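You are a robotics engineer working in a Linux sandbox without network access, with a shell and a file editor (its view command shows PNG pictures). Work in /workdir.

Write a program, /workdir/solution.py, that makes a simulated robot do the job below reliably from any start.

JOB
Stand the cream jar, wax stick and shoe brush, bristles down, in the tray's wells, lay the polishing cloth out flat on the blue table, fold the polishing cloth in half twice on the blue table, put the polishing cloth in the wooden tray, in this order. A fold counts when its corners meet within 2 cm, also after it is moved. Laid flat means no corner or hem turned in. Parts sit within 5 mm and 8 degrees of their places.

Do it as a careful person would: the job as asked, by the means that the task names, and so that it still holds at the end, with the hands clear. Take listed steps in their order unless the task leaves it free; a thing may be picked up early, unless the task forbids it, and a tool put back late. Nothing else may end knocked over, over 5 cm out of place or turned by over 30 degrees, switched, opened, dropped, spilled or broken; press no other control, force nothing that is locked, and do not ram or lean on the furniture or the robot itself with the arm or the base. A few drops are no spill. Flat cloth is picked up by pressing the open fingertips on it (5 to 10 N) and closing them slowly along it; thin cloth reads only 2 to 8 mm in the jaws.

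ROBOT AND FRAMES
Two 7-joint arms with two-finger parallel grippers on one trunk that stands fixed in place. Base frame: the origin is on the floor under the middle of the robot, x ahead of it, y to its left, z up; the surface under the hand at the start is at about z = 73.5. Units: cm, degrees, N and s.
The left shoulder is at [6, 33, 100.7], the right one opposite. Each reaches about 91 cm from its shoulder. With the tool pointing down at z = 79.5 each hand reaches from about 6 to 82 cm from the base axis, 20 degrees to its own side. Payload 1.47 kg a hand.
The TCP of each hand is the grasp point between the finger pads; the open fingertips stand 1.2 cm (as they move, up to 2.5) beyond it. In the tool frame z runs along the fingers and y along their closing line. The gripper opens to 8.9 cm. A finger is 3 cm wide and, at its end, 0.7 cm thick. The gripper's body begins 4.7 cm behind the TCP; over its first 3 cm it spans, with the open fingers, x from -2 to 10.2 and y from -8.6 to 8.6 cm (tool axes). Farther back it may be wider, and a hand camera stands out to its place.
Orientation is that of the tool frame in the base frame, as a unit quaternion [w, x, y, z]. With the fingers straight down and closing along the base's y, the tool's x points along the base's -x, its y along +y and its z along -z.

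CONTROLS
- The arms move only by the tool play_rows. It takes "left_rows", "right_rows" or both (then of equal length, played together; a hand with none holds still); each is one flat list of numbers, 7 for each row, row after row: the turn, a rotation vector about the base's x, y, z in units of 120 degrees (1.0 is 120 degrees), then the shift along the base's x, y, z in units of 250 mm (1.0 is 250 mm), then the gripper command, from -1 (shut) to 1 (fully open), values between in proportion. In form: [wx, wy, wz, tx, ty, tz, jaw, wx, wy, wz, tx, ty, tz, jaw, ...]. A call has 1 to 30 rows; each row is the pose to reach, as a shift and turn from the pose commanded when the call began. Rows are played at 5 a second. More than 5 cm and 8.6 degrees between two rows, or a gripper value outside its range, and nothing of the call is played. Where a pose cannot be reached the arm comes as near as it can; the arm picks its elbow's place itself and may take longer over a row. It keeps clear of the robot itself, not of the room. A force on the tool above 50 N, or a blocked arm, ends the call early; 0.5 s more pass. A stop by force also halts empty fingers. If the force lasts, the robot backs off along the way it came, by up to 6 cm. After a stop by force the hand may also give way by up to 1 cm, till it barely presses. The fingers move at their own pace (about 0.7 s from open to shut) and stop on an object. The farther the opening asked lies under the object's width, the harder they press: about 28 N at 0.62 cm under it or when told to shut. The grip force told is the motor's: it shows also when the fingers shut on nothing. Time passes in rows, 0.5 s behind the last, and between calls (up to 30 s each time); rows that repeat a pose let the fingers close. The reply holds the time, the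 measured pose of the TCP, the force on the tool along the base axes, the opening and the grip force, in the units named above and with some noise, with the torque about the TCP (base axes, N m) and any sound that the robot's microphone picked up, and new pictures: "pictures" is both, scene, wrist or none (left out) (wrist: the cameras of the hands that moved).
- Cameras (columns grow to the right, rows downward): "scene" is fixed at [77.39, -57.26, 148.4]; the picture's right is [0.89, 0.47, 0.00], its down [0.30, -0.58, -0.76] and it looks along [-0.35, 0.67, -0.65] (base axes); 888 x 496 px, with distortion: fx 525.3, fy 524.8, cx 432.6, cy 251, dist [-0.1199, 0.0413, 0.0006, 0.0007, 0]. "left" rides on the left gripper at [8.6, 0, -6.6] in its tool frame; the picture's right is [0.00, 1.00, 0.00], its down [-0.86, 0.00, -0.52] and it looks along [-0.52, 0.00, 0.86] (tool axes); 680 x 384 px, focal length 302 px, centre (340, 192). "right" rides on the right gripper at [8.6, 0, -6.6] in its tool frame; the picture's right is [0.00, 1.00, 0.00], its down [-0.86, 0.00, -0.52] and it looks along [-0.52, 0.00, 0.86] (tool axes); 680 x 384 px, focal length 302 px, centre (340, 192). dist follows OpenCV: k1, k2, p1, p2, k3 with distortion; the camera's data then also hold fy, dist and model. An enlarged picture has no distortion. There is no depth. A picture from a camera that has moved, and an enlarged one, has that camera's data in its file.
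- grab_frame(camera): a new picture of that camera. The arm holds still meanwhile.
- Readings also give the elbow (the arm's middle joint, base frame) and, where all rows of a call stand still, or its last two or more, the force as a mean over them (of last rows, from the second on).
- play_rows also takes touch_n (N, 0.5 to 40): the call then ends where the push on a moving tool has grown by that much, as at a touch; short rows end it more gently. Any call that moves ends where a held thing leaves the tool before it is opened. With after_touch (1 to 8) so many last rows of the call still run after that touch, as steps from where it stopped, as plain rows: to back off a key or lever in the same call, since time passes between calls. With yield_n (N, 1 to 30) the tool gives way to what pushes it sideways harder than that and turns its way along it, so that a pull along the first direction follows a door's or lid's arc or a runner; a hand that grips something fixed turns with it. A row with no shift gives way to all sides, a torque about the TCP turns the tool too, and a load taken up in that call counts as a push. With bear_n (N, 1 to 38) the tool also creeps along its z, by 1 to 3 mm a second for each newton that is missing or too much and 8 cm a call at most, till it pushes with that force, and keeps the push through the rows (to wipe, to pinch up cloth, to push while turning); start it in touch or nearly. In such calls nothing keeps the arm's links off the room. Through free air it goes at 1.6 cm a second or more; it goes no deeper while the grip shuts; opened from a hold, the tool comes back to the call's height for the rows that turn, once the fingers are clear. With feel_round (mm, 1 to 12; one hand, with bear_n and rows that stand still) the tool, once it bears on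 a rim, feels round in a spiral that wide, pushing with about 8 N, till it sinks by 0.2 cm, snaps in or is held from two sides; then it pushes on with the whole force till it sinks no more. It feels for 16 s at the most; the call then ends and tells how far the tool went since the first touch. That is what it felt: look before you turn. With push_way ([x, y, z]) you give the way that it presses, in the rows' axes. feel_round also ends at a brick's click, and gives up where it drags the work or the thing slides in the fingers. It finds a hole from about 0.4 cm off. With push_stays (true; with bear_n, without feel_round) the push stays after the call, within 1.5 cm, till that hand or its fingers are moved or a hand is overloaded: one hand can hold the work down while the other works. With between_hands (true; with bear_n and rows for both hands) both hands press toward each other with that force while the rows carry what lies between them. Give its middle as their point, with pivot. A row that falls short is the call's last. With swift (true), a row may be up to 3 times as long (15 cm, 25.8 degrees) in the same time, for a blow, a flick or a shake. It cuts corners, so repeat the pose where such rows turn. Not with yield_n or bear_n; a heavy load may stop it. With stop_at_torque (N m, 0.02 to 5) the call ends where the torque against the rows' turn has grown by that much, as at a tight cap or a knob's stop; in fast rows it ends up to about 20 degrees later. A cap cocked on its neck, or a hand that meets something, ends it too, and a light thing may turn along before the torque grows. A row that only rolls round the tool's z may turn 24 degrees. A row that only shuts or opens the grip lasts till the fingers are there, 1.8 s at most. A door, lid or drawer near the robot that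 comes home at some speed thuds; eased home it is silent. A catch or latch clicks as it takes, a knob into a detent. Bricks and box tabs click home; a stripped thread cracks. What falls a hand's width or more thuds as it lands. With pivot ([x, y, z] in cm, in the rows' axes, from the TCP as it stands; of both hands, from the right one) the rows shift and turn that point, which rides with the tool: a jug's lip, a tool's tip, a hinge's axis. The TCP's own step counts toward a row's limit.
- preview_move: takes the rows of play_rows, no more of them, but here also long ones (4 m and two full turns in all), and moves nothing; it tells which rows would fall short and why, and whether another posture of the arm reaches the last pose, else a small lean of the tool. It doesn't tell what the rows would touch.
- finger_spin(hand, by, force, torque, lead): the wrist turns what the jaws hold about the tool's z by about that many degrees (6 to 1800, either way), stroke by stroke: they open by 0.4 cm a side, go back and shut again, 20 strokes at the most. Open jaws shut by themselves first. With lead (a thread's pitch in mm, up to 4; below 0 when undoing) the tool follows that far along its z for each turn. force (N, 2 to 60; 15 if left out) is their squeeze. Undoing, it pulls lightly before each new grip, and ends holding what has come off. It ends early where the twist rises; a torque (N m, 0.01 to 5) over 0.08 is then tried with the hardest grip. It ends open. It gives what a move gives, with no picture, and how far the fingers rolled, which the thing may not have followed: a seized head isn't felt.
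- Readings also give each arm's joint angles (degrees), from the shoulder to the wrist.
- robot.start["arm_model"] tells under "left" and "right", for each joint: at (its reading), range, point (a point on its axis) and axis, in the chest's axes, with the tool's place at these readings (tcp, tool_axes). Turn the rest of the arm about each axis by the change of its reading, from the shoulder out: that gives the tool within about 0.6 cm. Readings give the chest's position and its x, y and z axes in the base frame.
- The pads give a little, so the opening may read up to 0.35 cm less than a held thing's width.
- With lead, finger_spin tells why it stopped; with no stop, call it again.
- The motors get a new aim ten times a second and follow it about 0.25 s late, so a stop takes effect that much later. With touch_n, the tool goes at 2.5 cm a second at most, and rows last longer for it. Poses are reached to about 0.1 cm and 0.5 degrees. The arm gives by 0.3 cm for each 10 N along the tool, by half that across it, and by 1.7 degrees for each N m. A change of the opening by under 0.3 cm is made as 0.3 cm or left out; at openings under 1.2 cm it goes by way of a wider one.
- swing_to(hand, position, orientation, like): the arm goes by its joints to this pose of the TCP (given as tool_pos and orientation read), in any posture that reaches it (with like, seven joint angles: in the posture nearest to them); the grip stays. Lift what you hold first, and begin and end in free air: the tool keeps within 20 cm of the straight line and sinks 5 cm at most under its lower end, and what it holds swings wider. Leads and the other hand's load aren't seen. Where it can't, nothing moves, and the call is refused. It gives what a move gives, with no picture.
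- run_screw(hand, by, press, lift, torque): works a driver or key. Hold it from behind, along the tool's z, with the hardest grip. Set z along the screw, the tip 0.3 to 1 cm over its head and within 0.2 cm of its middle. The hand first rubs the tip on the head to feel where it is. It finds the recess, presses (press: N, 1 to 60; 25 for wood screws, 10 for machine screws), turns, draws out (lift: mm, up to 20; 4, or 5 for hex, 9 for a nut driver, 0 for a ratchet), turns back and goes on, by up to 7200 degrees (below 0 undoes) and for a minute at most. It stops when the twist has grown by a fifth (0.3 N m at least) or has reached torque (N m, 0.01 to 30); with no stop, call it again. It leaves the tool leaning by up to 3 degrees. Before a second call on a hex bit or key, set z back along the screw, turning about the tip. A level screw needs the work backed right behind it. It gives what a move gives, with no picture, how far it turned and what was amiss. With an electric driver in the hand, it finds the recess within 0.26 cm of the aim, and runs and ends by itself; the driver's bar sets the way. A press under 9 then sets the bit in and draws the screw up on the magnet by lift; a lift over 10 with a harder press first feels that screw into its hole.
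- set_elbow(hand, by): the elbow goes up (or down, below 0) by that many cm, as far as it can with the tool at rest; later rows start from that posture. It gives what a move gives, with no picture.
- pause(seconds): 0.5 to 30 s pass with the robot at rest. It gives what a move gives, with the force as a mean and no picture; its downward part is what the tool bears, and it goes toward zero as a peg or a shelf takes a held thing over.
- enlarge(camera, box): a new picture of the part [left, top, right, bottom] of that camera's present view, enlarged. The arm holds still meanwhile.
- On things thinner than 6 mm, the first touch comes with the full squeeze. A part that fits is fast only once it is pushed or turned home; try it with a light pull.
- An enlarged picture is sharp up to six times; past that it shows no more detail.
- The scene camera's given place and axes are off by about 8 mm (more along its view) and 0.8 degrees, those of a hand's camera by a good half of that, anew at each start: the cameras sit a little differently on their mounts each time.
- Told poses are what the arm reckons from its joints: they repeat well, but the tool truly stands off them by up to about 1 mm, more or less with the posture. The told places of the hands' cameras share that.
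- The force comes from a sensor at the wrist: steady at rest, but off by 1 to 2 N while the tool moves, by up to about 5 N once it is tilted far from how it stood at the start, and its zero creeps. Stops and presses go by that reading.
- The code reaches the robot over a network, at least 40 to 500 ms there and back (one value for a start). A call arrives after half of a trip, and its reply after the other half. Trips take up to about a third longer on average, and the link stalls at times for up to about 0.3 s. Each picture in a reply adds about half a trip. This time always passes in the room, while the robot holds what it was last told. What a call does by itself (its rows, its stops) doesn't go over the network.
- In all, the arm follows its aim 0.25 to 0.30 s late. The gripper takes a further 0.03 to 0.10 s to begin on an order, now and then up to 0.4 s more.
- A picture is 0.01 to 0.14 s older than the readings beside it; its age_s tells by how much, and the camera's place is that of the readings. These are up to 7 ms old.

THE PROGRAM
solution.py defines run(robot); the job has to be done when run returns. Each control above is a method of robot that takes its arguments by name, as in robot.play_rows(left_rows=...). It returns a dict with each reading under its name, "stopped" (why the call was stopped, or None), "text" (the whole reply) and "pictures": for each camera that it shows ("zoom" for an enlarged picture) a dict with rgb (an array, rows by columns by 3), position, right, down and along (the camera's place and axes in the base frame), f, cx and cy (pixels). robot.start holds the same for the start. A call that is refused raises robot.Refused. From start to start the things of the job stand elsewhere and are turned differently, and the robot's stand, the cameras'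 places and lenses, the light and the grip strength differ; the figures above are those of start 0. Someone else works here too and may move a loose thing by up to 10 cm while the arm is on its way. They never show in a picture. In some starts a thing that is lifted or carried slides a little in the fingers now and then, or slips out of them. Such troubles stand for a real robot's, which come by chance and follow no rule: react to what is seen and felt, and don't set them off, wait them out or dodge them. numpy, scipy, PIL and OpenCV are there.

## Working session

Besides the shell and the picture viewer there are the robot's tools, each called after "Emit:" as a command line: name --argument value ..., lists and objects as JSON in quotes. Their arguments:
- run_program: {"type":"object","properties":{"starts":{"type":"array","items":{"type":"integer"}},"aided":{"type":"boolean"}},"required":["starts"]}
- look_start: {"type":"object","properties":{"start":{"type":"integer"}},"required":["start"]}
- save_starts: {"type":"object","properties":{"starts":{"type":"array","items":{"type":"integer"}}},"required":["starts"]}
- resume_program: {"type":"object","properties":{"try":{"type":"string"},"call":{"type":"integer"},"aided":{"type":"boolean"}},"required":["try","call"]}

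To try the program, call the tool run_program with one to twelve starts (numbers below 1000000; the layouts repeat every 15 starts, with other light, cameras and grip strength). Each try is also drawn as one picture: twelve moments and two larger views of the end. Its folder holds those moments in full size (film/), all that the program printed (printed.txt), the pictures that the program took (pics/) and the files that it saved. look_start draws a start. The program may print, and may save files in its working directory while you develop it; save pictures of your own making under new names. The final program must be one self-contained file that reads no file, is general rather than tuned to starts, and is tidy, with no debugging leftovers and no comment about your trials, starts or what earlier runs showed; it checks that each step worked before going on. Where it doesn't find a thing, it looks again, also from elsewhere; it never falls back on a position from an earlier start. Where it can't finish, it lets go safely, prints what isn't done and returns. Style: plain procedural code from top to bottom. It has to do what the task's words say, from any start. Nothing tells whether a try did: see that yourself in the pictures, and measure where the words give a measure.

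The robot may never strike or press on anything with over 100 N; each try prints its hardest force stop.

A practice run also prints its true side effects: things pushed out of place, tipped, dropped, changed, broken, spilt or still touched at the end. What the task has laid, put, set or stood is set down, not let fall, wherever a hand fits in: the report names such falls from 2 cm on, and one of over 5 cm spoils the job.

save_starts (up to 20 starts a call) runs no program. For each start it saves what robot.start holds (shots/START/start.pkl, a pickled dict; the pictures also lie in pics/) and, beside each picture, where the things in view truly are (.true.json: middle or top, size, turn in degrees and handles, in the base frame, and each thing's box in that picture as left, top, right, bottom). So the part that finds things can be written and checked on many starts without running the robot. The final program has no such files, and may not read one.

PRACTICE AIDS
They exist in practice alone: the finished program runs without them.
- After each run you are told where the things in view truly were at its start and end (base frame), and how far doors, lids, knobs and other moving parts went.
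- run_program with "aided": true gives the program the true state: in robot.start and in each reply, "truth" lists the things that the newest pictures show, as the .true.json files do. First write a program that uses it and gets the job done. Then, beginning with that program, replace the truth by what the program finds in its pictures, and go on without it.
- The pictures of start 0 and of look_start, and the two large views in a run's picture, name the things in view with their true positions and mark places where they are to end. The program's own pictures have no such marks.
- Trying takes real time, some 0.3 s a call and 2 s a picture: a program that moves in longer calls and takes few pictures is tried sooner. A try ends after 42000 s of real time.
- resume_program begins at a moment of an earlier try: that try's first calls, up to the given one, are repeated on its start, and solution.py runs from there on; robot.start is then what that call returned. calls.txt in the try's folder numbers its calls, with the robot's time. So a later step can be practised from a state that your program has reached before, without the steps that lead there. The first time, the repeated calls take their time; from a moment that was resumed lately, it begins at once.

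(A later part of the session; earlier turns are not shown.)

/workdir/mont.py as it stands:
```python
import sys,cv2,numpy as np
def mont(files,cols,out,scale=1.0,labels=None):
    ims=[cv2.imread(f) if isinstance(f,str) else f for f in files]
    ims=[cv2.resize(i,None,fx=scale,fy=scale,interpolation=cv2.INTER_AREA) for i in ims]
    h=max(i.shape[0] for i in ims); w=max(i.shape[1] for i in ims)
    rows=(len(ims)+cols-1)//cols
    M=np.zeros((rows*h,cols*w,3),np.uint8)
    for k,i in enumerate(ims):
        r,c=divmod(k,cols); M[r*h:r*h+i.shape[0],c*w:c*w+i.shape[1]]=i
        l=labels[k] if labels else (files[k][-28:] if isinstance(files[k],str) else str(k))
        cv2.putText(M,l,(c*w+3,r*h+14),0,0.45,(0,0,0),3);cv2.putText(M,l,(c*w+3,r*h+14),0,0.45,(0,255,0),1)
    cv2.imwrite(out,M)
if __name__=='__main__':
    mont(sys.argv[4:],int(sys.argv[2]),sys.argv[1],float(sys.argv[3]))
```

```bash
cd /workdir && cat src/b_vision.py
```

```text
# ---------------------------------------------------------------- cameras

def take_picture(hand):
    """A picture from a hand's camera, with what is needed to measure in it."""
    reply = S["robot"].grab_frame(camera=hand)
    S['calls'] = S.get('calls', 0) + 1; S['truth'] = reply.get('truth', [])  #DBG
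    return prepare(reply["pictures"][hand], hand, opening(hand))


def prepare(raw, hand, width):
    rgb = np.ascontiguousarray(raw["rgb"])
    picture = {"hand": hand, "width": width, "rgb": rgb, "f": raw["f"],
               "centre": np.array([raw["cx"], raw["cy"]]) - 0.5,
               "told_place": np.array(raw["position"], float),
               "told_axes": np.array([raw["right"], raw["down"], raw["along"]], float)}
    picture["log"] = np.log(cv2.GaussianBlur(rgb.astype(np.float32), (0, 0), 0.8) + 12)
    picture["clear"] = ~finger_mask(picture)
    picture['n'] = S.get('calls', 0)  #DBG
    return picture


def camera_of(picture, mount=None):
    """The camera's place and axes, corrected for how it sits on its mount."""
    mount = S["mount"][picture["hand"]] if mount is None else mount
    turn = Rotation.from_rotvec(np.radians(mount[3:])).as_matrix()
    return picture["told_place"] + mount[:3] @ picture["told_axes"], turn @ picture["told_axes"]


def project(picture, points, mount=None):
    place, axes = camera_of(picture, mount)
    seen = (np.asarray(points) - place) @ axes.T
    return seen[..., :2] / np.maximum(seen[..., 2:], 0.1) * picture["f"] + picture["centre"]


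def on_level(picture, pixels, height):
    """Where the rays through these pixels meet the level at this height over the table."""
    place, axes = camera_of(picture)
    flat = (np.asarray(pixels, float) - picture["centre"]) / picture["f"]
    rays = flat @ axes[:2] + axes[2]
    return place + rays * (S["z"] + height - place[2]) / np.minimum(rays[..., 2:], -0.05)


def sample(image, pixels):
    """The image's values at these pixels; zero outside it."""
    grid = np.asarray(pixels, np.float32).reshape(-1, pixels.shape[-2], 2)
    values = cv2.remap(np.asarray(image, np.float32), grid, None, cv2.INTER_LINEAR)
    return values.reshape(pixels.shape[:-1] + image.shape[2:])


def hull_mask(picture, points, grow=0):
    mask = np.zeros(picture["rgb"].shape[:2], np.uint8)
    pixels = np.clip(project(picture, points), -3000, 3000)
    cv2.fillConvexPoly(mask, cv2.convexHull(np.round(pixels).astype(np.int32)), 1)
    return (cv2.dilate(mask, np.ones((2 * grow + 1,) * 2, np.uint8)) if grow else mask) > 0


def finger_mask(picture):
    """The pixels that the camera's own fingers may cover."""
    right, down, along = picture["told_axes"]
    sin, cos = np.sin(np.radians(CAMERA_PITCH)), np.cos(np.radians(CAMERA_PITCH))
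    axes = np.array([-cos * down - sin * along, right, cos * along - sin * down])
    half, tip = picture["width"] / 2, tip_length(picture["width"])
    mask = np.zeros(picture["rgb"].shape[:2], bool)
    for side in (-1, 1):
        finger = np.array([[x, side * (half + y), tip - back] for x in (-1.5, 1.45)
                           for back, thick in ((0.1, 0.6), (1.5, 1.1), (5.0, 1.9), (6.2, 2.6)) for y in (0, thick)])
        mask |= hull_mask(picture, picture["told_place"] + (finger - CAMERA_IN_TOOL) @ axes,
                          grow=4 if S["mount"][picture["hand"]].any() else 16)
    return mask


def view_pose(xy, height, heading=0.0, slant=0.0):
    """The pose whose camera looks at this spot from this height, slanting back by so much."""
    lean = (CAMERA_PITCH - slant) * way(heading)
    place = at_height(np.asarray(xy[:2]) + height * np.tan(np.radians(slant)) * way(heading), height)
    return pose(place - tool_axes(heading, lean) @ CAMERA_IN_TOOL, heading, lean)


def hues(picture):
    """Per pixel: how much redder than green, and how much greener than blue."""
    log = picture["log"]
    return log[..., 0] - log[..., 1], log[..., 1] - log[..., 2]


def measure_cast(picture):
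    """The camera's colour cast, from how the lit blue table looks in it."""
    warm, yellow = hues(picture)
    blue = picture["clear"] & (warm < -0.07) & (yellow < 0.12)
    if blue.sum() < 3000:
        return np.zeros(2)
    lit = blue & (picture["log"][..., 2] >= np.percentile(picture["log"][..., 2][blue], 60))
    return (np.array([np.median(warm[lit]), np.median(yellow[lit])]) - [-0.23, -0.12]) * [0.4, 0.9]


def colours(picture):
    """Masks of the blue table, the yellow cloth, red, wood and pale things."""
    if "blue" not in picture:
        cast = S["cast"][picture["hand"]]
        warm, yellow = (hue - part for hue, part in zip(hues(picture), cast))
        clear = picture["clear"]
        picture["blue"] = clear & (warm < -0.035) & (yellow < 0.25)
        picture["red"] = clear & (warm > 0.12) & (warm - yellow > 0.2)
        picture["cloth"] = clear & (yellow > 0.45 + 0.45 * np.maximum(warm, 0))
        picture["not blue"] = clear & ((yellow > 0.24) | (picture["log"][..., 0] > 5.3) & (warm + yellow > 0.03))
        rest = clear & ~picture["blue"] & ~picture["cloth"] & ~picture["red"]
        picture["pale"] = rest & (warm < 0.13) & (yellow < 0.36) & (picture["log"][..., 1] > 4.2)
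        picture["wood"] = rest & (warm > 0.04) & (yellow > 0.14)
    return picture


def find_edges(picture, points, tangents, reach):
    """Look across a model's edge for the picture's edge: its pixels, normals and strength."""
    pixels = project(picture, points)
    along = unit(project(picture, points + 0.05 * tangents) - pixels)
    normals = along[:, ::-1] * [1, -1]
    steps = np.arange(-reach - 1.0, reach + 1.01, 0.5)
    lines = pixels[:, None] + normals[:, None] * steps[:, None]
    profile = sum(sample(picture["log"], lines + k * along[:, None]) for k in (-1.5, 0, 1.5)) / 3
    slope = np.diff(np.exp(profile / 2), axis=1)
    grey = slope.mean(2, keepdims=True)
    slope = np.hypot(grey[..., 0], 1.5 * length(slope - grey))
    middles = (steps[1:] + steps[:-1]) / 2
    peaks = (slope[:, 1:-1] >= slope[:, :-2]) & (slope[:, 1:-1] >= slope[:, 2:])
    best = np.argmax(peaks * slope[:, 1:-1] * np.exp(-0.7 * (middles[1:-1] / reach) ** 2), axis=1) + 1
    before, peak, after = (slope[np.arange(len(best)), best + k] for k in (-1, 0, 1))
    offset = middles[best] + 0.25 * np.clip((after - before) / np.maximum(2 * peak - before - after, 1e-6), -1, 1)
    seen = sample(picture["clear"], lines).min(1) > 0.99
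    strength = np.clip((peak - 0.04) / 0.12, 0, 1) * peaks.any(1)
    return pixels + normals * offset[:, None], normals, np.where(seen, strength, -1.0)


# ---------------------------------------------------------------- table and tray

def outline(corners, spacing):
    """Points along a closed polygon, with its direction at each."""
    points, tangents = [], []
    for a, b in zip(corners, np.roll(corners, -1, 0)):
        count = max(1, int(round(length(b - a) / spacing)))
        points += [a + (b - a) * (i + 0.5) / count for i in range(count)]
        tangents += [unit(b - a)] * count
    return np.array(points), np.array(tangents)


def tray_rims():
    rims = [outline(rectangle((0, 0), TRAY_SIZE), 1.0), outline(rectangle(BAY_MIDDLE, (BAY_SIZE,) * 2), 1.0),
            outline(rectangle(WELLS["shoe brush"], (3.8, 8.9)), 0.5),
            outline(circle(WELLS["cream jar"], 2.37), 1.0), outline(circle(WELLS["wax stick"], 1.27, 16), 1.0)]
    return [np.pad(np.vstack(part), ((0, 0), (0, 1))) for part in zip(*rims)]


def on_tray(points, height=TRAY_HEIGHT, tray=None):
    """Base coordinates of points that are given along the tray's own axes."""
    x, y, turn = S["tray"] if tray is None else tray
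    points = np.asarray(points, float)[..., :2]
    return points @ about(UP, turn).T[:2] + [x, y, S["z"] + height]


def map_points(low, high, cell, height):
    xs, ys = np.arange(low[0], high[0], cell), np.arange(low[1], high[1], cell)
    return np.stack(np.broadcast_arrays(xs[:, None], ys[None], S["z"] + height), -1)


def search_tray(pictures):
    """The tray's rough place and turn: where its rims meet the most edges."""
    cell = 0.25
    grid = map_points((25, -55), (95, 55), cell, TRAY_HEIGHT)
    slopes, seen = 0.0, 0.0
    for picture in pictures:
        pixels = project(picture, grid)
        clear = ndimage.minimum_filter(sample(picture["clear"], pixels), 7) > 0.99
        level = cv2.GaussianBlur(sample(picture["log"][..., 0], pixels), (0, 0), 1.0)
        slope = np.stack(np.gradient(level), -1)
        slopes = slopes + slope / np.hypot(length(slope), 0.04)[..., None] * clear[..., None]
        seen = seen + clear
    slopes = slopes / np.maximum(seen, 1)[..., None]
    points, tangents = tray_rims()
    outside = np.abs(points[:, :2] / TRAY_SIZE).max(1) > 0.499
    best = (-np.inf, None)
    for turn in np.arange(-180, 180, 2.0):
        spin = about(UP, turn)[:2, :2]
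        cells = np.round(points[:, :2] @ spin.T / cell).astype(int) + 70
        normals = (tangents[:, [1, 0]] * [1, -1]) @ spin.T * np.where(outside, -1, 1)[:, None]
        kernel = np.zeros((141, 141, 2), np.float32)
        np.add.at(kernel, tuple(cells.T), normals)
        score = sum(cv2.filter2D(slopes[..., k].astype(np.float32), -1, kernel[..., k],
                                 borderType=cv2.BORDER_CONSTANT) for k in (0, 1))
        if score.max() > best[0]:
            best = (score.max(), [*grid[np.unravel_index(score.argmax(), score.shape)][:2], turn])
    note('search_tray', best[0] / len(points), np.array(best[1]))  #DBG
    return np.array(best[1])


def fit_tray(pictures, tray, calibrate=False, reaches=(6, 4, 2.5, 2)):
    """Refine the tray's place, and the cameras' mounts if asked; also tells the share that fits."""
    points, tangents = tray_rims()
    hands = sorted({picture["hand"] for picture in pictures}) if calibrate else []
    start = np.concatenate([tray, *[S["mount"][hand] for hand in hands]])
    values = start.copy()

    def misfit(trial):
        mounts = {hand: trial[3 + 6 * i:9 + 6 * i] for i, hand in enumerate(hands)}
        rims = on_tray(points, tray=trial[:3])
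        errors = [((project(picture, rims, mounts.get(picture["hand"])) - found) * normals).sum(1)
                  * np.maximum(strength, 0) for picture, (found, normals, strength) in zip(pictures, edges)]
        return np.concatenate([*errors, 0.1 * (trial[:3] - start[:3]), trial[3:]])

    for reach in reaches:
        rims, turned = on_tray(points, tray=values[:3]), tangents @ about(UP, values[2]).T
        edges = [find_edges(picture, rims, turned, reach) for picture in pictures]
        values = least_squares(misfit, values, loss="cauchy", f_scale=reach / 4, max_nfev=12).x
        S["mount"].update({hand: values[3 + 6 * i:9 + 6 * i] for i, hand in enumerate(hands)})
    strength = np.concatenate([edge[2] for edge in edges])
    fits = (np.abs(misfit(values)[:len(strength)]) < 1.0) & (strength > 0.5)
    return values[:3], fits.sum() / max((strength >= 0).sum(), 40)


def measure_table(pictures):
    """The blue table's lowest and highest x and y."""
    grid = map_points((20, -70), (105, 70), 0.4, 0.0)
    blue = np.any([sample(colours(picture)["blue"], project(picture, grid)) > 0.5 for picture in pictures], 0)
    labels, count = ndimage.label(ndimage.binary_opening(blue, iterations=2))
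    if not count:
        return None
    spots = grid[labels == np.argmax(np.bincount(labels[labels > 0]))][:, :2]
    return np.percentile(spots, [0.1, 99.9], axis=0) + [[-0.2], [0.2]]


# ---------------------------------------------------------------- finding the three things
# A thing's frame is (middle of its foot, its axes).

def rounded_block(size, radius, low, high):
    corners = rectangle((0, 0), np.array(size) - 2 * radius)
    return np.vstack([lathe((0.4 * radius, low), (radius, low + 0.6 * radius), (radius, high - radius),
                            (0.75 * radius, high - 0.3 * radius), (0.1 * radius, high))[::2] + [*corner, 0]
                      for corner in corners])


# The convex parts of each thing, from the top down; the colour is that of the part named by "tinted".
THINGS = {
    "cream jar": {"width": 4.4, "span": 4.4, "height": 4.0, "grip": 3.1, "colour": "pale", "tinted": 0,
                  "parts": [lathe((2.25, 3.95)), lathe((2.2, 0.0), (2.25, 3.95))]},
    "wax stick": {"width": 2.2, "span": 2.2, "height": 5.8, "grip": 3.0, "colour": "red", "tinted": 1,
                  "parts": [lathe((0.93, 3.9), (0.93, 5.2), (0.58, 5.8)), lathe((1.1, 0.0), (1.1, 3.9))]},
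    "shoe brush": {"width": 3.4, "span": 8.5, "height": 3.5, "grip": 2.8, "colour": "wood", "tinted": 0,
                   "parts": [rounded_block((8.5, 3.43), 0.6, 1.7, 3.5),
                             np.vstack([np.c_[rectangle((0, 0), (7.9, 2.9)), [z] * 4] for z in (0.0, 1.7)])]},
}


def placed(points, frame):
    return frame[0] + np.asarray(points) @ frame[1].T


def middle_of(name, frame):
    return placed(UP * THINGS[name]["height"] / 2, frame)


def silhouette(picture, points, count=48):
    """Points along the outline of a convex body as this picture shows it, with directions."""
    order = cv2.convexHull(project(picture, points).astype(np.float32), returnPoints=False)[:, 0]
    corners = points[np.append(order, order[0])]
    run = np.append(0, np.cumsum(length(np.diff(project(picture, corners), axis=0))))
    marks = (np.arange(count) + 0.5) * run[-1] / count
    side = np.clip(np.searchsorted(run, marks) - 1, 0, len(order) - 1)
    share = ((marks - run[side]) / np.maximum(run[side + 1] - run[side], 1e-6))[:, None]
    return corners[side] * (1 - share) + corners[side + 1] * share, unit(corners[side + 1] - corners[side])


def appearance(name, picture, frame, hidden=0.0):
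    """The thing's visible edges, as points and directions, and the pixels that should have its colour."""
    covered, edges, masks = np.zeros_like(picture["clear"]), [], []
    for part in THINGS[name]["parts"]:
        body = placed(np.maximum(part, [-9, -9, hidden]), frame)
        points, tangents = silhouette(picture, body)
        edges.append(np.c_[points, tangents][sample(covered, project(picture, points)) < 0.5])
        masks.append(hull_mask(picture, body) & ~covered & picture["clear"])
        covered |= hull_mask(picture, body, grow=1)
    return *np.hsplit(np.vstack(edges), 2), masks[THINGS[name]["tinted"]]


def agreement(name, picture, frame, hidden=0.0):
    """How well the picture shows the thing at this frame, by edges all round it and by colour: 0 to 1."""
    points, tangents, tinted = appearance(name, picture, frame, hidden)
    middle, pixels = middle_of(name, frame), project(picture, points)
    tolerance = max(1.4, 0.08 * picture["f"] / length(middle - picture["told_place"]))
    found, _, strength = find_edges(picture, points, tangents, tolerance + 1)
    fits = (length(found - pixels) < tolerance) & (strength > 0.4)
    sectors = np.floor(np.arctan2(*(pixels - pixels.mean(0)).T) * 4 / np.pi) % 8
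    shares = sorted(fits[own].mean() for own in [(sectors == k) & (strength >= 0) for k in range(8)] if own.sum() > 1)
    if len(shares) < 3:
        return 0.0
    coloured = colours(picture)[THINGS[name]["colour"]][tinted].sum() / max(tinted.sum(), 10)
    return (np.mean(shares) + np.mean(shares[:(len(shares) + 1) // 3])) / 2 * min(1.0, 0.15 + coloured / 0.5)


def fit_thing(name, pictures, frame, shifts, turns=(), slack=0.8, hidden=0.0):
    """Move a thing's frame along and about these axes till its outline fits; also tells how well."""
    shifts, turns = np.reshape(shifts, (-1, 3)), np.reshape(turns, (-1, 3))
    middle = middle_of(name, frame)

    def moved(values):
        turn = Rotation.from_rotvec(values[len(shifts):] @ turns / 4).as_matrix()
        return middle + values[:len(shifts)] @ shifts + turn @ (frame[0] - middle), turn @ frame[1]

    def misfit(values):
        trial = moved(values)
        return np.concatenate([((project(picture, placed(own, trial)) - found) * normals).sum(1)
                               * np.maximum(strength, 0)
                               for picture, own, found, normals, strength in edges] + [0.6 * values])

    values = np.zeros(len(shifts) + len(turns))
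    scale = max(picture["f"] / length(middle - picture["told_place"]) for picture in pictures)
    for reach in np.maximum(np.array([1, 0.7, 0.4, 0.2, 0.1]) * slack * scale, 2.0):
        current, edges = moved(values), []
        for picture in pictures:
            points, tangents, _ = appearance(name, picture, current, hidden)
            edges.append((picture, (points - current[0]) @ current[1], *find_edges(picture, points, tangents, reach)))
        values = least_squares(misfit, values, loss="cauchy", f_scale=reach / 4, max_nfev=6).x
    return moved(values), np.mean([agreement(name, picture, moved(values), hidden) for picture in pictures])


def fit_standing(name, pictures, frame, slacks=(0.3, 0.9), hidden=0.0):
    turns = [UP] if name == "shoe brush" else []
    return max((fit_thing(name, pictures, frame, np.eye(3)[:2], turns, slack, hidden) for slack in slacks),
               key=lambda fit: fit[1])


def over_tray(points, margin=0.0):
    local = (np.asarray(points)[..., :2] - S["tray"][:2]) @ about(UP, S["tray"][2])[:2, :2]
    return (np.abs(local) < np.array(TRAY_SIZE) / 2 + margin).all(-1)


def over_table(points, margin=0.0):
    xy = np.asarray(points)[..., :2]
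    return ((xy > S["table"][0] - margin) & (xy < S["table"][1] + margin)).all(-1)


def standing_guesses(name, picture):
    """Frames at which the thing may stand on the table, by its colour and the outline of its top."""
    thing, cell = THINGS[name], 0.2
    mask = colours(picture)[thing["colour"]]
    if name == "wax stick":
        count, _, stats, middles = cv2.connectedComponentsWithStats(mask.astype(np.uint8))
        spots = [on_level(picture, middles[i], 1.8) for i in range(1, count) if stats[i, 4] >= 8]
        return [(at_height(spot, 0), np.eye(3)) for spot in spots if over_table(spot, np.array([0, 4]))][:6]
    grid = map_points(S["table"][0] - 10, S["table"][1] + 10, cell, thing["height"] - 0.2)
    pixels = project(picture, grid)
    level = cv2.GaussianBlur(sample(picture["log"], pixels), (0, 0), 0.8)
    down, across = np.gradient(level, axis=(0, 1))
    tensor = np.stack([(down * down).sum(-1), (down * across).sum(-1), (across * across).sum(-1)], -1)
    tensor = (tensor / (tensor[..., :1] + tensor[..., 2:] + 0.006)).astype(np.float32)
    inside = sample(mask, pixels)
    top = circle((0, 0), 2.2, 40) if name == "cream jar" else rectangle((0, 0), (8.4, 3.3))
    scores, turns = [], np.arange(0, 180, 6.0 if name == "shoe brush" else 180.0)
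    for turn in turns:
        corners = top @ about(UP, turn)[:2, :2].T
        points, tangents = outline(corners, 0.3)
        rim, body = np.zeros((51, 51, 3), np.float32), np.zeros((51, 51), np.float32)
        np.add.at(rim, tuple(np.round(points / cell).astype(int).T + 25),
                  np.c_[tangents[:, 1] ** 2, -2 * tangents[:, 0] * tangents[:, 1], tangents[:, 0] ** 2])
        cv2.fillConvexPoly(body, np.round(0.8 * corners[:, ::-1] / cell).astype(np.int32) + 25, 1.0)
        edge = sum(cv2.filter2D(tensor[..., k], -1, rim[..., k]) for k in range(3)) / len(points)
        scores.append(edge * cv2.filter2D(inside, -1, body / body.sum()))
    score = np.max(scores, 0) * (over_table(grid, np.array([-1, 5])) & ~over_tray(grid))
    peaks = np.argwhere((score == ndimage.maximum_filter(score, 15)) & (score > 0.2))
    peaks = sorted(map(tuple, peaks), key=lambda peak: -score[peak])[:3]
    return [(at_height(grid[peak], 0), about(UP, turns[np.argmax([s[peak] for s in scores])])) for peak in peaks]


def in_view(picture, point, margin=15):
    pixel = project(picture, point)
    size = np.array(picture["clear"].shape[::-1])
    return bool((pixel > margin).all() and (pixel < size - margin).all()
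                and picture["clear"][int(pixel[1]), int(pixel[0])])


def search_thing(name, pictures, least=0.33):
    """The frame of the thing where these pictures show it best, or None."""
    found = []
    for picture in pictures:
        for guess in standing_guesses(name, picture):
            frame, quality = fit_standing(name, [picture], guess)
            others = [other for other in pictures if other is not picture and in_view(other, middle_of(name, frame))]
            if others and quality > 0.3:
                quality = 0.6 * quality + 0.4 * fit_standing(name, others, frame, [0.5])[1]
            misses = sum(length(spot - frame[0]) < 2.0 for spot in S["misses"])
            found += [(frame, quality - 0.1 * ~over_table(frame[0]) - 0.15 * misses)] if quality > least else []
    note('search', name, *[(f[0][:2], round(float(q), 2)) for f, q in found])  #DBG
    return max(found, key=lambda fit: fit[1], default=[None])[0]
```

```bash
cd /workdir && cat src/c_items.py; cat lg.sh cu.py
```

```text
# ---------------------------------------------------------------- getting to know the place

def look_down():
    """Pictures of the whole table from above, one from each hand."""
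    move({hand: [raised(hand, 18.0), view_pose((62.0, SIDE[hand] * 20.0), 42.0)] for hand in HANDS},
         step=4.8, widths=dict.fromkeys(HANDS, FULL_OPEN), settle=2)
    for hand in HANDS:
        S["posture"].setdefault(hand, list(S["now"][hand + "_joint angles"]))
        unwind(hand)
    return [take_picture(hand) for hand in HANDS]


def free_spot(pictures, near, radius):
    """The spot closest to this one with so much bare blue table all round it, or None."""
    grid = map_points(*S["table"], 0.5, 0.0)
    blue = np.any([sample(colours(picture)["blue"], project(picture, grid)) > 0.5 for picture in pictures], 0)
    room = 0.5 * ndimage.distance_transform_edt(np.pad(ndimage.median_filter(blue, 3), 1))[1:-1, 1:-1]
    spots = grid[room >= radius][:, :2]
    return spots[np.argmin(length(spots - near))] if len(spots) else None


def feel_table(spot):
    """Measure the table's height by touching it."""
    travel({"right": pose(at_height(spot, 6.0), 0.0)})
    if touch_down("right", 8.0):
        S["now"] = S["robot"].pause(seconds=0.5)
        S["z"] = tcp("right")[2] - tip_length(FULL_OPEN) - 0.03 * max(force("right")[2], 0.0)
    note('table z', S["z"], force("right"))  #DBG


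def survey():
    """Find the table and the tray, and see how the cameras sit on the hands."""
    move({hand: [raised(hand, 30.0), pose(at_height((46.0, SIDE[hand] * 25.0), 33.0), 0.0)] for hand in HANDS},
         step=4.8, settle=0)
    pictures = look_down()
    S["cast"] = {picture["hand"]: measure_cast(picture) for picture in pictures}
    S["table"] = measure_table(pictures)
    if S["table"] is None:
        return False
    spot = free_spot(pictures, (45.0, -20.0), 7.0)
    if spot is not None:
        feel_table(spot)
    S["tray"] = search_tray(pictures)
    for hand, views in (("left", [((2, -2), 18.5, -90, 10), ((1, -2), 11.0, 0, 15)]),
                        ("right", [((2, -10), 20.0, 90, 31), ((-2, -7), 11.5, 40, 20)])):
        park(OTHER[hand])
        for offset, height, heading, pitch in views:
            travel({hand: reaching(hand, at_height(S["tray"][:2] + offset, height), heading, pitch * way(heading))})
            pictures.append(take_picture(hand))
    S["tray"], quality = fit_tray(pictures, S["tray"], calibrate=True, reaches=(12, 8, 5, 3, 2, 2))
    S["table"] = measure_table(pictures[:2])
    note('survey', S["tray"], quality, S["mount"], S["table"].ravel(), S["cast"])  #DBG
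    return quality > 0.3


def refresh_tray(pictures):
    """Check that the tray is where it was, else find it anew; tells whether it is seen."""
    tray, quality = fit_tray(pictures, S["tray"])
    note('tray', tray, quality)  #DBG
    if quality < 0.45:
        tray, quality = fit_tray(pictures, search_tray(pictures), reaches=(10, 6, 4, 2.5, 2))
        note('tray anew', tray, quality)  #DBG
    if quality >= 0.45:
        S["tray"] = tray
    return quality >= 0.45


# ---------------------------------------------------------------- room among the things

def gap_to(name, frame, points):
    """The distance of each point from a thing; below zero inside it."""
    thing = THINGS[name]
    local = np.abs((points - middle_of(name, frame)) @ frame[1])
    if name == "shoe brush":
        beyond = local - np.array([thing["span"], thing["width"], thing["height"]]) / 2
    else:
        beyond = np.c_[length(local[:, :2]) - thing["width"] / 2, local[:, 2] - thing["height"] / 2]
    return length(np.maximum(beyond, 0)) + np.minimum(beyond.max(1), 0)


def clearance(points, name):
    """The least room that these points have from the tray, the other things and the surroundings."""
    gaps = [gap_to(other, frame, points) for other, frame in S["frames"].items() if other != name]
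    floor = points[:, 2] - S["z"] - TRAY_HEIGHT * over_tray(points, 0.4)
    return min(np.min(gap) for gap in [*gaps, floor + 0.6, -np.max(intrusions(points), 0)])


def in_cloth(points, pictures):
    """Which points lie before the cloth in all pictures that show them, and so may lie in it."""
    inside, seen = points[:, 2] < S["z"] + 9.0, False
    for picture in pictures:
        pixels = project(picture, points)
        shown = sample(picture["clear"], pixels) > 0.5
        inside = inside & (~shown | (sample(colours(picture)["cloth"], pixels) > 0.3))
        seen = seen | shown
    return inside & seen


# ---------------------------------------------------------------- standing the things in the wells
# A hold is a thing's frame in the axes of the tool that grips it.

def well_frame(name):
    return on_tray(WELLS[name], TRAY_FLOOR), about(UP, S["tray"][2] + 90.0)


def hold_of(frame, hand_pose):
    axes = tool_axes(*hand_pose[1:])
    return (frame[0] - hand_pose[0]) @ axes, axes.T @ frame[1]


def frame_of(hold, hand_pose):
    return in_base(hold[0], hand_pose), tool_axes(*hand_pose[1:]) @ hold[1]


def pose_for(hand, hold, frame, turn=0.0):
    """The hand's pose that brings what it holds to this frame, turned about the vertical."""
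    axes = about(UP, turn) @ frame[1] @ hold[1].T
    return pose(frame[0] - axes @ hold[0], *heading_and_lean(axes, outward(hand, frame[0])))


def squared(name, hold):
    """The hold once the closing fingers have turned and centred the thing between them."""
    axes = hold[1]
    up = unit(axes[:, 2] * [1, 0, 1])
    long = np.cross([0, 1, 0], up)
    long = long * np.sign(long @ axes[:, 0]) if name == "shoe brush" else long
    axes = np.c_[long, np.cross(up, long), up]
    grip = placed(UP * THINGS[name]["grip"], hold) * [1, 0, 1]
    return grip - up * THINGS[name]["grip"], axes


def grasp_pose(name, frame, heading, pitch, roll):
    """The pose at which the fingertips grip the thing, high enough to stay above the tray's rim."""
    lean = pitch * way(heading) + roll * way(heading + 90)
    axes, grip = tool_axes(heading, lean), placed(UP * THINGS[name]["grip"], frame)
    lowest = 2.25 if frame[1][2, 2] > 0.7 else 0.3
    depth = (grip[2] - S["z"] - lowest - 1.5 * abs(axes[2, 0])) / -axes[2, 2]
    return pose(grip + (depth - tip_length(THINGS[name]["width"])) * axes[:, 2], heading, lean)


def strain(hand, hand_pose):
    """A cost for poses near the end of the arm's reach or of the wrist's roll."""
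    spare = min(spare_reach(hand, hand_pose), spare_reach(hand, shifted(hand_pose, 5 * UP)))
    if spare < 0.4:
        return np.inf
    return max(0.0, 2.5 - spare) + max(0.0, abs(hand_pose[1] - outward(hand, hand_pose[0])) - 100) / 25


def best_turn(hand, name, hold, goal):
    """The turn of the thing at its goal that suits the hand best, with its cost."""
    width = THINGS[name]["width"] + 1.4
    points = np.vstack([finger_points(width), body_points(width)])
    options = []
    for turn in range(0, 360, 180 if name == "shoe brush" else 30):
        hand_pose = pose_for(hand, hold, goal, turn)
        room = clearance(in_base(points, hand_pose), name)
        options.append((strain(hand, hand_pose) + (np.inf if room < 0.3 else 6 * max(0.0, 0.8 - room))
                        + 0.5 * abs(way(hand_pose[1] - S["tray"][2])[0]), turn))
    return min(options)


def plan_grasp(name, frame, pictures):
    """The best hand, grasp and opening for the thing, and a spot to set it down first if need be; or None."""
    upright, best, placing = frame[1][2, 2] > 0.7, (np.inf, None), {}
    along = angle_of(frame[1][:, 0 if upright else 2])
    spot = free_spot(pictures, S["tray"][:2] + [0.0, -20.0], 7.0)
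    for hand in HANDS:
        for heading in along + np.arange(0, 360, 15 if upright and name != "shoe brush" else 180):
            heading = nearest_turn(heading, outward(hand, frame[0]))
            for pitch, roll in product(range(-30, 31, 10) if upright else (-55, -45, 45, 55), range(-20, 21, 4)):
                hand_pose = grasp_pose(name, frame, heading, pitch, roll)
                cost = strain(hand, hand_pose) + (pitch / 18) ** 2 + abs(roll) / 2
                if cost >= best[0]:
                    continue
                if (hand, pitch) not in placing:
                    hold = squared(name, hold_of(frame, hand_pose))
                    placing[hand, pitch] = best_turn(hand, name, hold, well_frame(name))[0] if upright else np.inf
                direct = abs(roll) <= 4 and placing[hand, pitch] < 8
                cost += placing[hand, pitch] if direct else np.inf if spot is None else 8
                for extra in (2.4, 1.4):
                    width = THINGS[name]["width"] + extra
                    fingers, body = (np.vstack([in_base(points, shifted(hand_pose, lift * UP)) for lift in lifts])
                                     for points, lifts in ((finger_points(width), (0, 2)), (body_points(width), (0,))))
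                    room = min(clearance(fingers, name), clearance(body, name) - 0.3)
                    pushed = np.max(intrusions(body + 8 * UP))
                    total = (cost + 2.4 - extra + (np.inf if room < 0.2 else 4 * max(0.0, 0.8 - room))
                             + 0.5 * max(pushed, 0.0)
                             + 30 * in_cloth(fingers, pictures).mean() + 10 * in_cloth(body, pictures).mean())
                    if total < best[0]:
                        best = (total, (hand, (heading, pitch, roll), width, None if direct else spot))
    note('plan', name, best)  #DBG
    return best[1]


def look_closely(hand, name, frame):
    """The thing's frame as the hand's camera now sees it, or None; also the picture."""
    picture = take_picture(hand)
    seen, quality = fit_standing(name, [picture], frame)
    note('close', name, seen[0], angle_of(seen[1][:, 0]), quality, tr(name, 'centre'), tr(name, 'yaw'))  #DBG
    if quality < 0.38:
        S["misses"].append(frame[0])
        seen = search_thing(name, [picture], least=0.6)
    return seen, picture


def pick_up(name, frame, pictures):
    """Grip the thing; gives the hand, its hold and where to set it down first, or None."""
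    thing = THINGS[name]
    for _ in range(3):
        plan = plan_grasp(name, frame, pictures)
        if plan is None:
            return None
        hand, (heading, pitch, roll), width, spot = plan
        park(OTHER[hand])
        planned = frame
        for height in (thing["height"] + 4.0, thing["height"] - 1.0):
            if name == "shoe brush":
                heading = nearest_turn(angle_of(frame[1][:, 0]), heading, 180.0)
            hover = shifted(grasp_pose(name, frame, heading, pitch, roll), height * UP)
            if height > thing["height"]:
                travel({hand: reaching(hand, *hover, spare=0.3)}, {hand: width})
            else:
                go(hand, hover, step=2.0, settle=2)
            frame, picture = look_closely(hand, name, frame)
            if frame is None:
                return None
            if length(frame[0] - planned[0]) > 1.5:
                pictures = [*pictures, picture]
                break
        else:
            break
    else:
        return None
    if name == "shoe brush":
        heading = nearest_turn(angle_of(frame[1][:, 0]), heading, 180.0)
    grasp = grasp_pose(name, frame, heading, pitch, roll)
    if go(hand, shifted(grasp, (thing["height"] - 1.5) * UP), grasp, step=0.5, touch_n=6.0) \
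            and tcp(hand)[2] > grasp[0][2] + 0.5:
        return None
    set_jaws({hand: thing["width"] - 1.0}, rows=5, wait=3)
    note('gripped', opening(hand), S["now"][hand + "_grip_force"], force(hand))  #DBG
    if not holds(hand, name):
        set_jaws({hand: width})
        return None
    gripped = frame if abs(roll) > 4 else frame_of(squared(name, hold_of(frame, pose_now(hand))), pose_now(hand))
    seen, quality = fit_thing(name, [take_picture(hand)], gripped, np.append(way(heading), 0.0), slack=0.4)
    note('hold', seen[0] - gripped[0], quality, middle_of(name, seen), tr(name, 'centre'), tr(name, 'tilt'))  #DBG
    return hand, hold_of(seen if quality > 0.45 else gripped, pose_now(hand)), spot


def holds(hand, name):
    return -0.5 < opening(hand) - THINGS[name]["width"] < 0.35


def see_hold(hand, name, hold):
    """How the thing sits in the fingers now; also the picture, with the thing masked out."""
    picture = take_picture(hand)
    axes, frame = axes_now(hand), frame_of(hold, pose_now(hand))
    same = fit_thing(name, [picture], frame, axes.T[0], slack=0.15)
    seen, quality = fit_thing(name, [picture], frame, axes.T[[0, 2]], axes.T[1], slack=0.6)
    picture["clear"] &= ~hull_mask(picture, placed(np.vstack(THINGS[name]["parts"]), frame), 10)
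    note('see_hold', 'same', same[0][0] - frame[0], same[1], 'free', seen[0] - frame[0], np.degrees(np.arcsin(seen[1][:, 2] @ axes[:, 0] - frame[1][:, 2] @ axes[:, 0])), quality, 'TRUE', np.array(tr(name, 'centre') or [0, 0, 0]) - middle_of(name, frame), tr(name, 'tilt'))  #DBG
    return hold, picture


def carry(hand, name, hold, target, pictures):
    """Lift the thing over what is in its way and bring the hand to the target; tells whether it came along."""
    start = pose_now(hand)
    foot, end = frame_of(hold, start)[0], frame_of(hold, target)[0]
    ring = circle((0, 0), THINGS[name]["span"] / 2 + 2.5, 12)
    track = (np.linspace(foot[:2], end[:2], 20)[:, None] + ring).reshape(-1, 2)
    for height in np.arange(TRAY_HEIGHT + 1.2, 11.0):
        points = np.c_[track, np.full(len(track), S["z"] + height - 0.8)]
        if clearance(points, name) > 0.3 and not in_cloth(points, pictures).any():
            break
    note('carry at', height)  #DBG
    lifted = reaching(hand, start[0] + (S["z"] + height - foot[2]) * UP, *start[1:], spare=0.3)
    over = reaching(hand, target[0] + max(0.0, S["z"] + height - end[2]) * UP, *target[1:], spare=0.3)
    return not (go(hand, lifted, step=1.5, settle=0) or not holds(hand, name)
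                or go(hand, over, target, step=2.5, settle=2) or not holds(hand, name))


def lower_into(hand, target, depth):
    """Lower the thing from this depth over the target, feeling round for the well; tells whether it is in."""
    for offset in [np.zeros(2), *circle((0, 0), 0.2, 6), *circle((0, 0), 0.4, 8)]:
        aim = shifted(target, np.append(offset, 0.0))
        go(hand, shifted(aim, depth * UP), step=1.0)
        go(hand, shifted(aim, -0.3 * UP), step=0.25, touch_n=3.0)
        note('lower', offset, tcp(hand)[2] - target[0][2], force(hand), S["now"][hand + "_torque"], opening(hand))  #DBG
        if tcp(hand)[2] - target[0][2] < 1.0:
            return True
        go(hand, shifted(pose_now(hand), 0.5 * UP), step=1.0, settle=0)
    return False


def put_in_well(hand, name, hold, pictures):
    """Carry the held thing to its well and stand it there."""
    rim = TRAY_HEIGHT - TRAY_FLOOR
    for _ in range(3):
        cost, turn = best_turn(hand, name, hold, well_frame(name))
        target = pose_for(hand, hold, well_frame(name), turn)
        if not carry(hand, name, hold, shifted(target, (rim + 1.5) * UP), pictures):
            return
        hold, picture = see_hold(hand, name, hold)
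        refresh_tray([picture])
        aim = pose_for(hand, hold, well_frame(name), turn)
        if length(aim[0] - target[0]) < 1.5 and lower_into(hand, aim, rim + 0.5):
            return


def put_on_table(hand, name, hold, spot, pictures):
    """Stand the held thing on this spot, from where it can be taken with a better grasp."""
    goal = (at_height(spot, 0.0), np.eye(3))
    target = pose_for(hand, hold, goal, best_turn(hand, name, hold, goal)[1])
    if carry(hand, name, hold, shifted(target, 2.0 * UP), pictures):
        touch_down(hand, 2.6)


def let_go(hand, width):
    set_jaws({hand: width}, rows=3)
    go(hand, raised(hand, 13.0), step=1.5)


def stands_in_well(name, pictures):
    frame, quality = fit_standing(name, pictures, well_frame(name), [0.4], hidden=2.0)
    note('in well', name, frame[0] - well_frame(name)[0], quality, tr(name, 'centre'), tr(name, 'tilt'))  #DBG
    return quality > 0.3 and length(frame[0] - well_frame(name)[0]) < 0.5


def stand_in_well(name):
    """Find the thing, carry it to its well and check that it stands there."""
    for _ in range(5):
        pictures = look_down()
        refresh_tray(pictures)
        for other in THINGS:
            frame = well_frame(other) if other in S["stood"] else search_thing(other, pictures)
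            S["frames"].pop(other, None)
            S["frames"].update({} if frame is None else {other: frame})
        if name not in S["frames"]:
            continue
        picked = pick_up(name, S["frames"][name], pictures)
        if picked is None:
            continue
        hand, hold, spot = picked
        if spot is None:
            put_in_well(hand, name, hold, pictures)
        else:
            put_on_table(hand, name, hold, spot, pictures)
        let_go(hand, THINGS[name]["width"] + 1.4)
        if spot is None and stands_in_well(name, [take_picture(hand)]):
            S["stood"].append(name)
            return True
    return False
#!/bin/bash
sed 's/array//g; s/np.float64//g; s/[()]//g; s/  */ /g; s/\[ /[/g; s/ ,/,/g' runs/$1/log.txt | cut -c1-${2:-260}
import cv2,glob,sys,numpy as np
from mont import mont
fs=sorted(glob.glob('runs/%s/cu_*'%sys.argv[1]))
mont([cv2.resize(cv2.imread(f),None,fx=0.55,fy=0.55,interpolation=cv2.INTER_AREA) for f in fs],min(5,len(fs)),'tmp/a.png',1,[f.split('cu_')[1][:-4] for f in fs])
```

```bash
cd /workdir && for r in 026_start5 027_start5 028_start5 029_start5; do echo == $r; ./lg.sh $r 170 | grep -E "closed|lifted|touch|trial" | head -30; done; python3 -c "import mujoco" ; nproc; python3 cu.py 029_start5
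```

```text
== 026_start5
[419/11 #4] touch [0.01 0.06 0.32] [-0.5 -0.1 1.9]
[447/131 #12] touch [-0.01 0.02 0.37] [0.1 0. 1.3]
[468/200 #20] touch [0.05 0.02 0.33] [0. -0.1 1.4]
[494/311 #28] touch [0.07 0.1 0.37] [0.4 -0.2 1.6]
[514/381 #36] touch [0.11 0.01 0.35] [-0.3 0.1 1.5]
[540/482 #44] touch [0.09 0.02 0.33] [0. 0.1 1.3]
[561/555 #52] touch [0.11 0.02 0.36] [-0.1 0. 1.3]
[580/624 #60] touch [-0. 0.06 0.35] [0.2 0.3 0.6]
[602/699 #68] touch [0.05 0.05 0.37] [-0.2 0.2 1.4]
[621/759 #76] touch [0.03 0.03 0.35] [-0.2 0.2 1.2]
== 027_start5
[420/18 #8] touched [-0.04, -0.03, 0.31], 0.7 [0.05, 0.02, 0.38], 1.7
[431/65 #9] closed 0.41, 28.0, 8.6 0.43, 8.1, 11.0
[432/73 #10] lifted 'left', 0.41, 27.8 'right', 0.43, 7.8
[467/167 #22] touched [0.02, 0.01, 0.29], 0.8 [0.08, -0.02, 0.35], 2.1
[470/191 #23] closed 0.56, 6.6, 8.2 0.76, 12.8, 11.7
[471/199 #24] lifted 'left', 0.41, 28.2 'right', 0.48, 4.7
== 028_start5
[418/9 #4] touch [0.07 0.04 0.36] [-0.5 -0.1 1.6]
[462/138 #12] touch [0.05 -0.01 0.4 ] [0.4 -0.2 1.3]
[486/204 #20] touch [0.07 0.04 0.36] [0.4 0.1 1.4]
[504/259 #28] touch [0.03 0. 0.38] [0.3 0. 1.6]
[525/310 #36] touch [0.04 -0.03 0.39] [0. -0.2 1.4]
== 029_start5
[418/8 #4] touch [0.07 0.04 0.31] [-0.1 -0.1 1.6]
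[452/122 #20] touch [0.02 0. 0.36] [0. 0.2 1.3]
2
```

View /workdir/tmp/a.png

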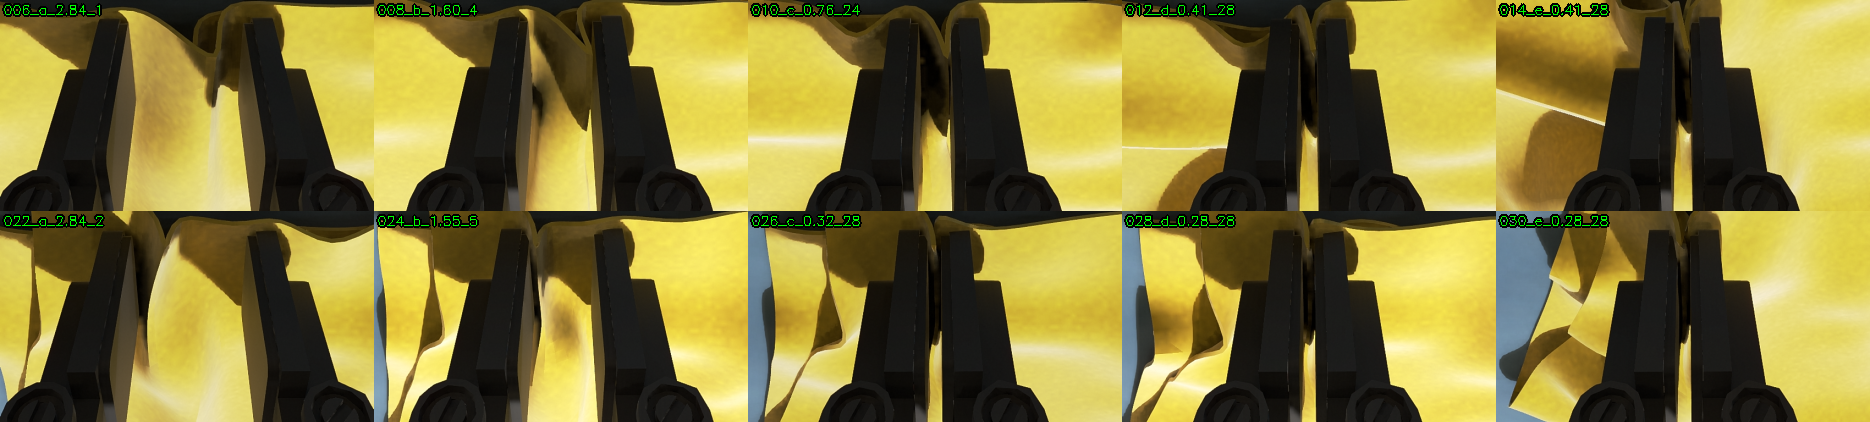

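```bash
cd /workdir && python3 -c "
import cv2,glob,numpy as np
fs=sorted(glob.glob('runs/029_start5/cu_*'))
ims=[cv2.imread(fs[i]) for i in (0,1,5,6)]
print(ims[0].shape)
ims=[(255*(im/255.)**0.55).astype(np.uint8) for im in ims]
cv2.imwrite('tmp/a.png',np.vstack([np.hstack(ims[:2]),np.hstack(ims[2:])]))
"; ./lg.sh 026_start5 200 | grep -v "snap c" | head -40
```

```text
(384, 680, 3)
[419/11 #4] touch [0.01 0.06 0.32] [-0.5 -0.1 1.9]
[431/81 #6] RES 7.0 0.7 0 12.2 0.43 7.8
[447/131 #12] touch [-0.01 0.02 0.37] [0.1 0. 1.3]
[453/158 #14] RES 4.5 0.7 0 12.7 1.12 28.2
[468/200 #20] touch [0.05 0.02 0.33] [0. -0.1 1.4]
[479/268 #22] RES 7.0 0.42 0 6.6 0.43 8.3
[494/311 #28] touch [0.07 0.1 0.37] [0.4 -0.2 1.6]
[500/339 #30] RES 5.5 0.6 10 10.5 1.08 27.7
[514/381 #36] touch [0.11 0.01 0.35] [-0.3 0.1 1.5]
[520/414 #38] RES 4.5 0.25 0 5.6 0.97 25.5
[540/482 #44] touch [0.09 0.02 0.33] [0. 0.1 1.3]
[546/509 #46] RES 7.0 0.7 0 10.0 0.69 17.5
[561/555 #52] touch [0.11 0.02 0.36] [-0.1 0. 1.3]
[566/584 #54] RES 4.5 0.7 0 10.6 0.48 28.0
[580/624 #60] touch [-0. 0.06 0.35] [0.2 0.3 0.6]
[586/654 #62] RES 7.0 0.42 0 7.9 0.48 27.7
[602/699 #68] touch [0.05 0.05 0.37] [-0.2 0.2 1.4]
[607/724 #70] RES 5.5 0.6 10 8.8 1.04 26.6
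[621/759 #76] touch [0.03 0.03 0.35] [-0.2 0.2 1.2]
[627/794 #78] RES 4.5 0.25 0 5.7 0.43 28.3
[639/838 #84] LOOK [[68.0, -21.2, 73.9], [43.2, -21.6, 73.6], [42.8, -21.9, 73.8], [63.2, -23.1, 73.9]], 0.46, 76.1
[639/838 #84] x 393.32 box [16.72 29.22] DIST [24.8, 0.5, 20.4, 5.2, 25.2, 20.1]
```

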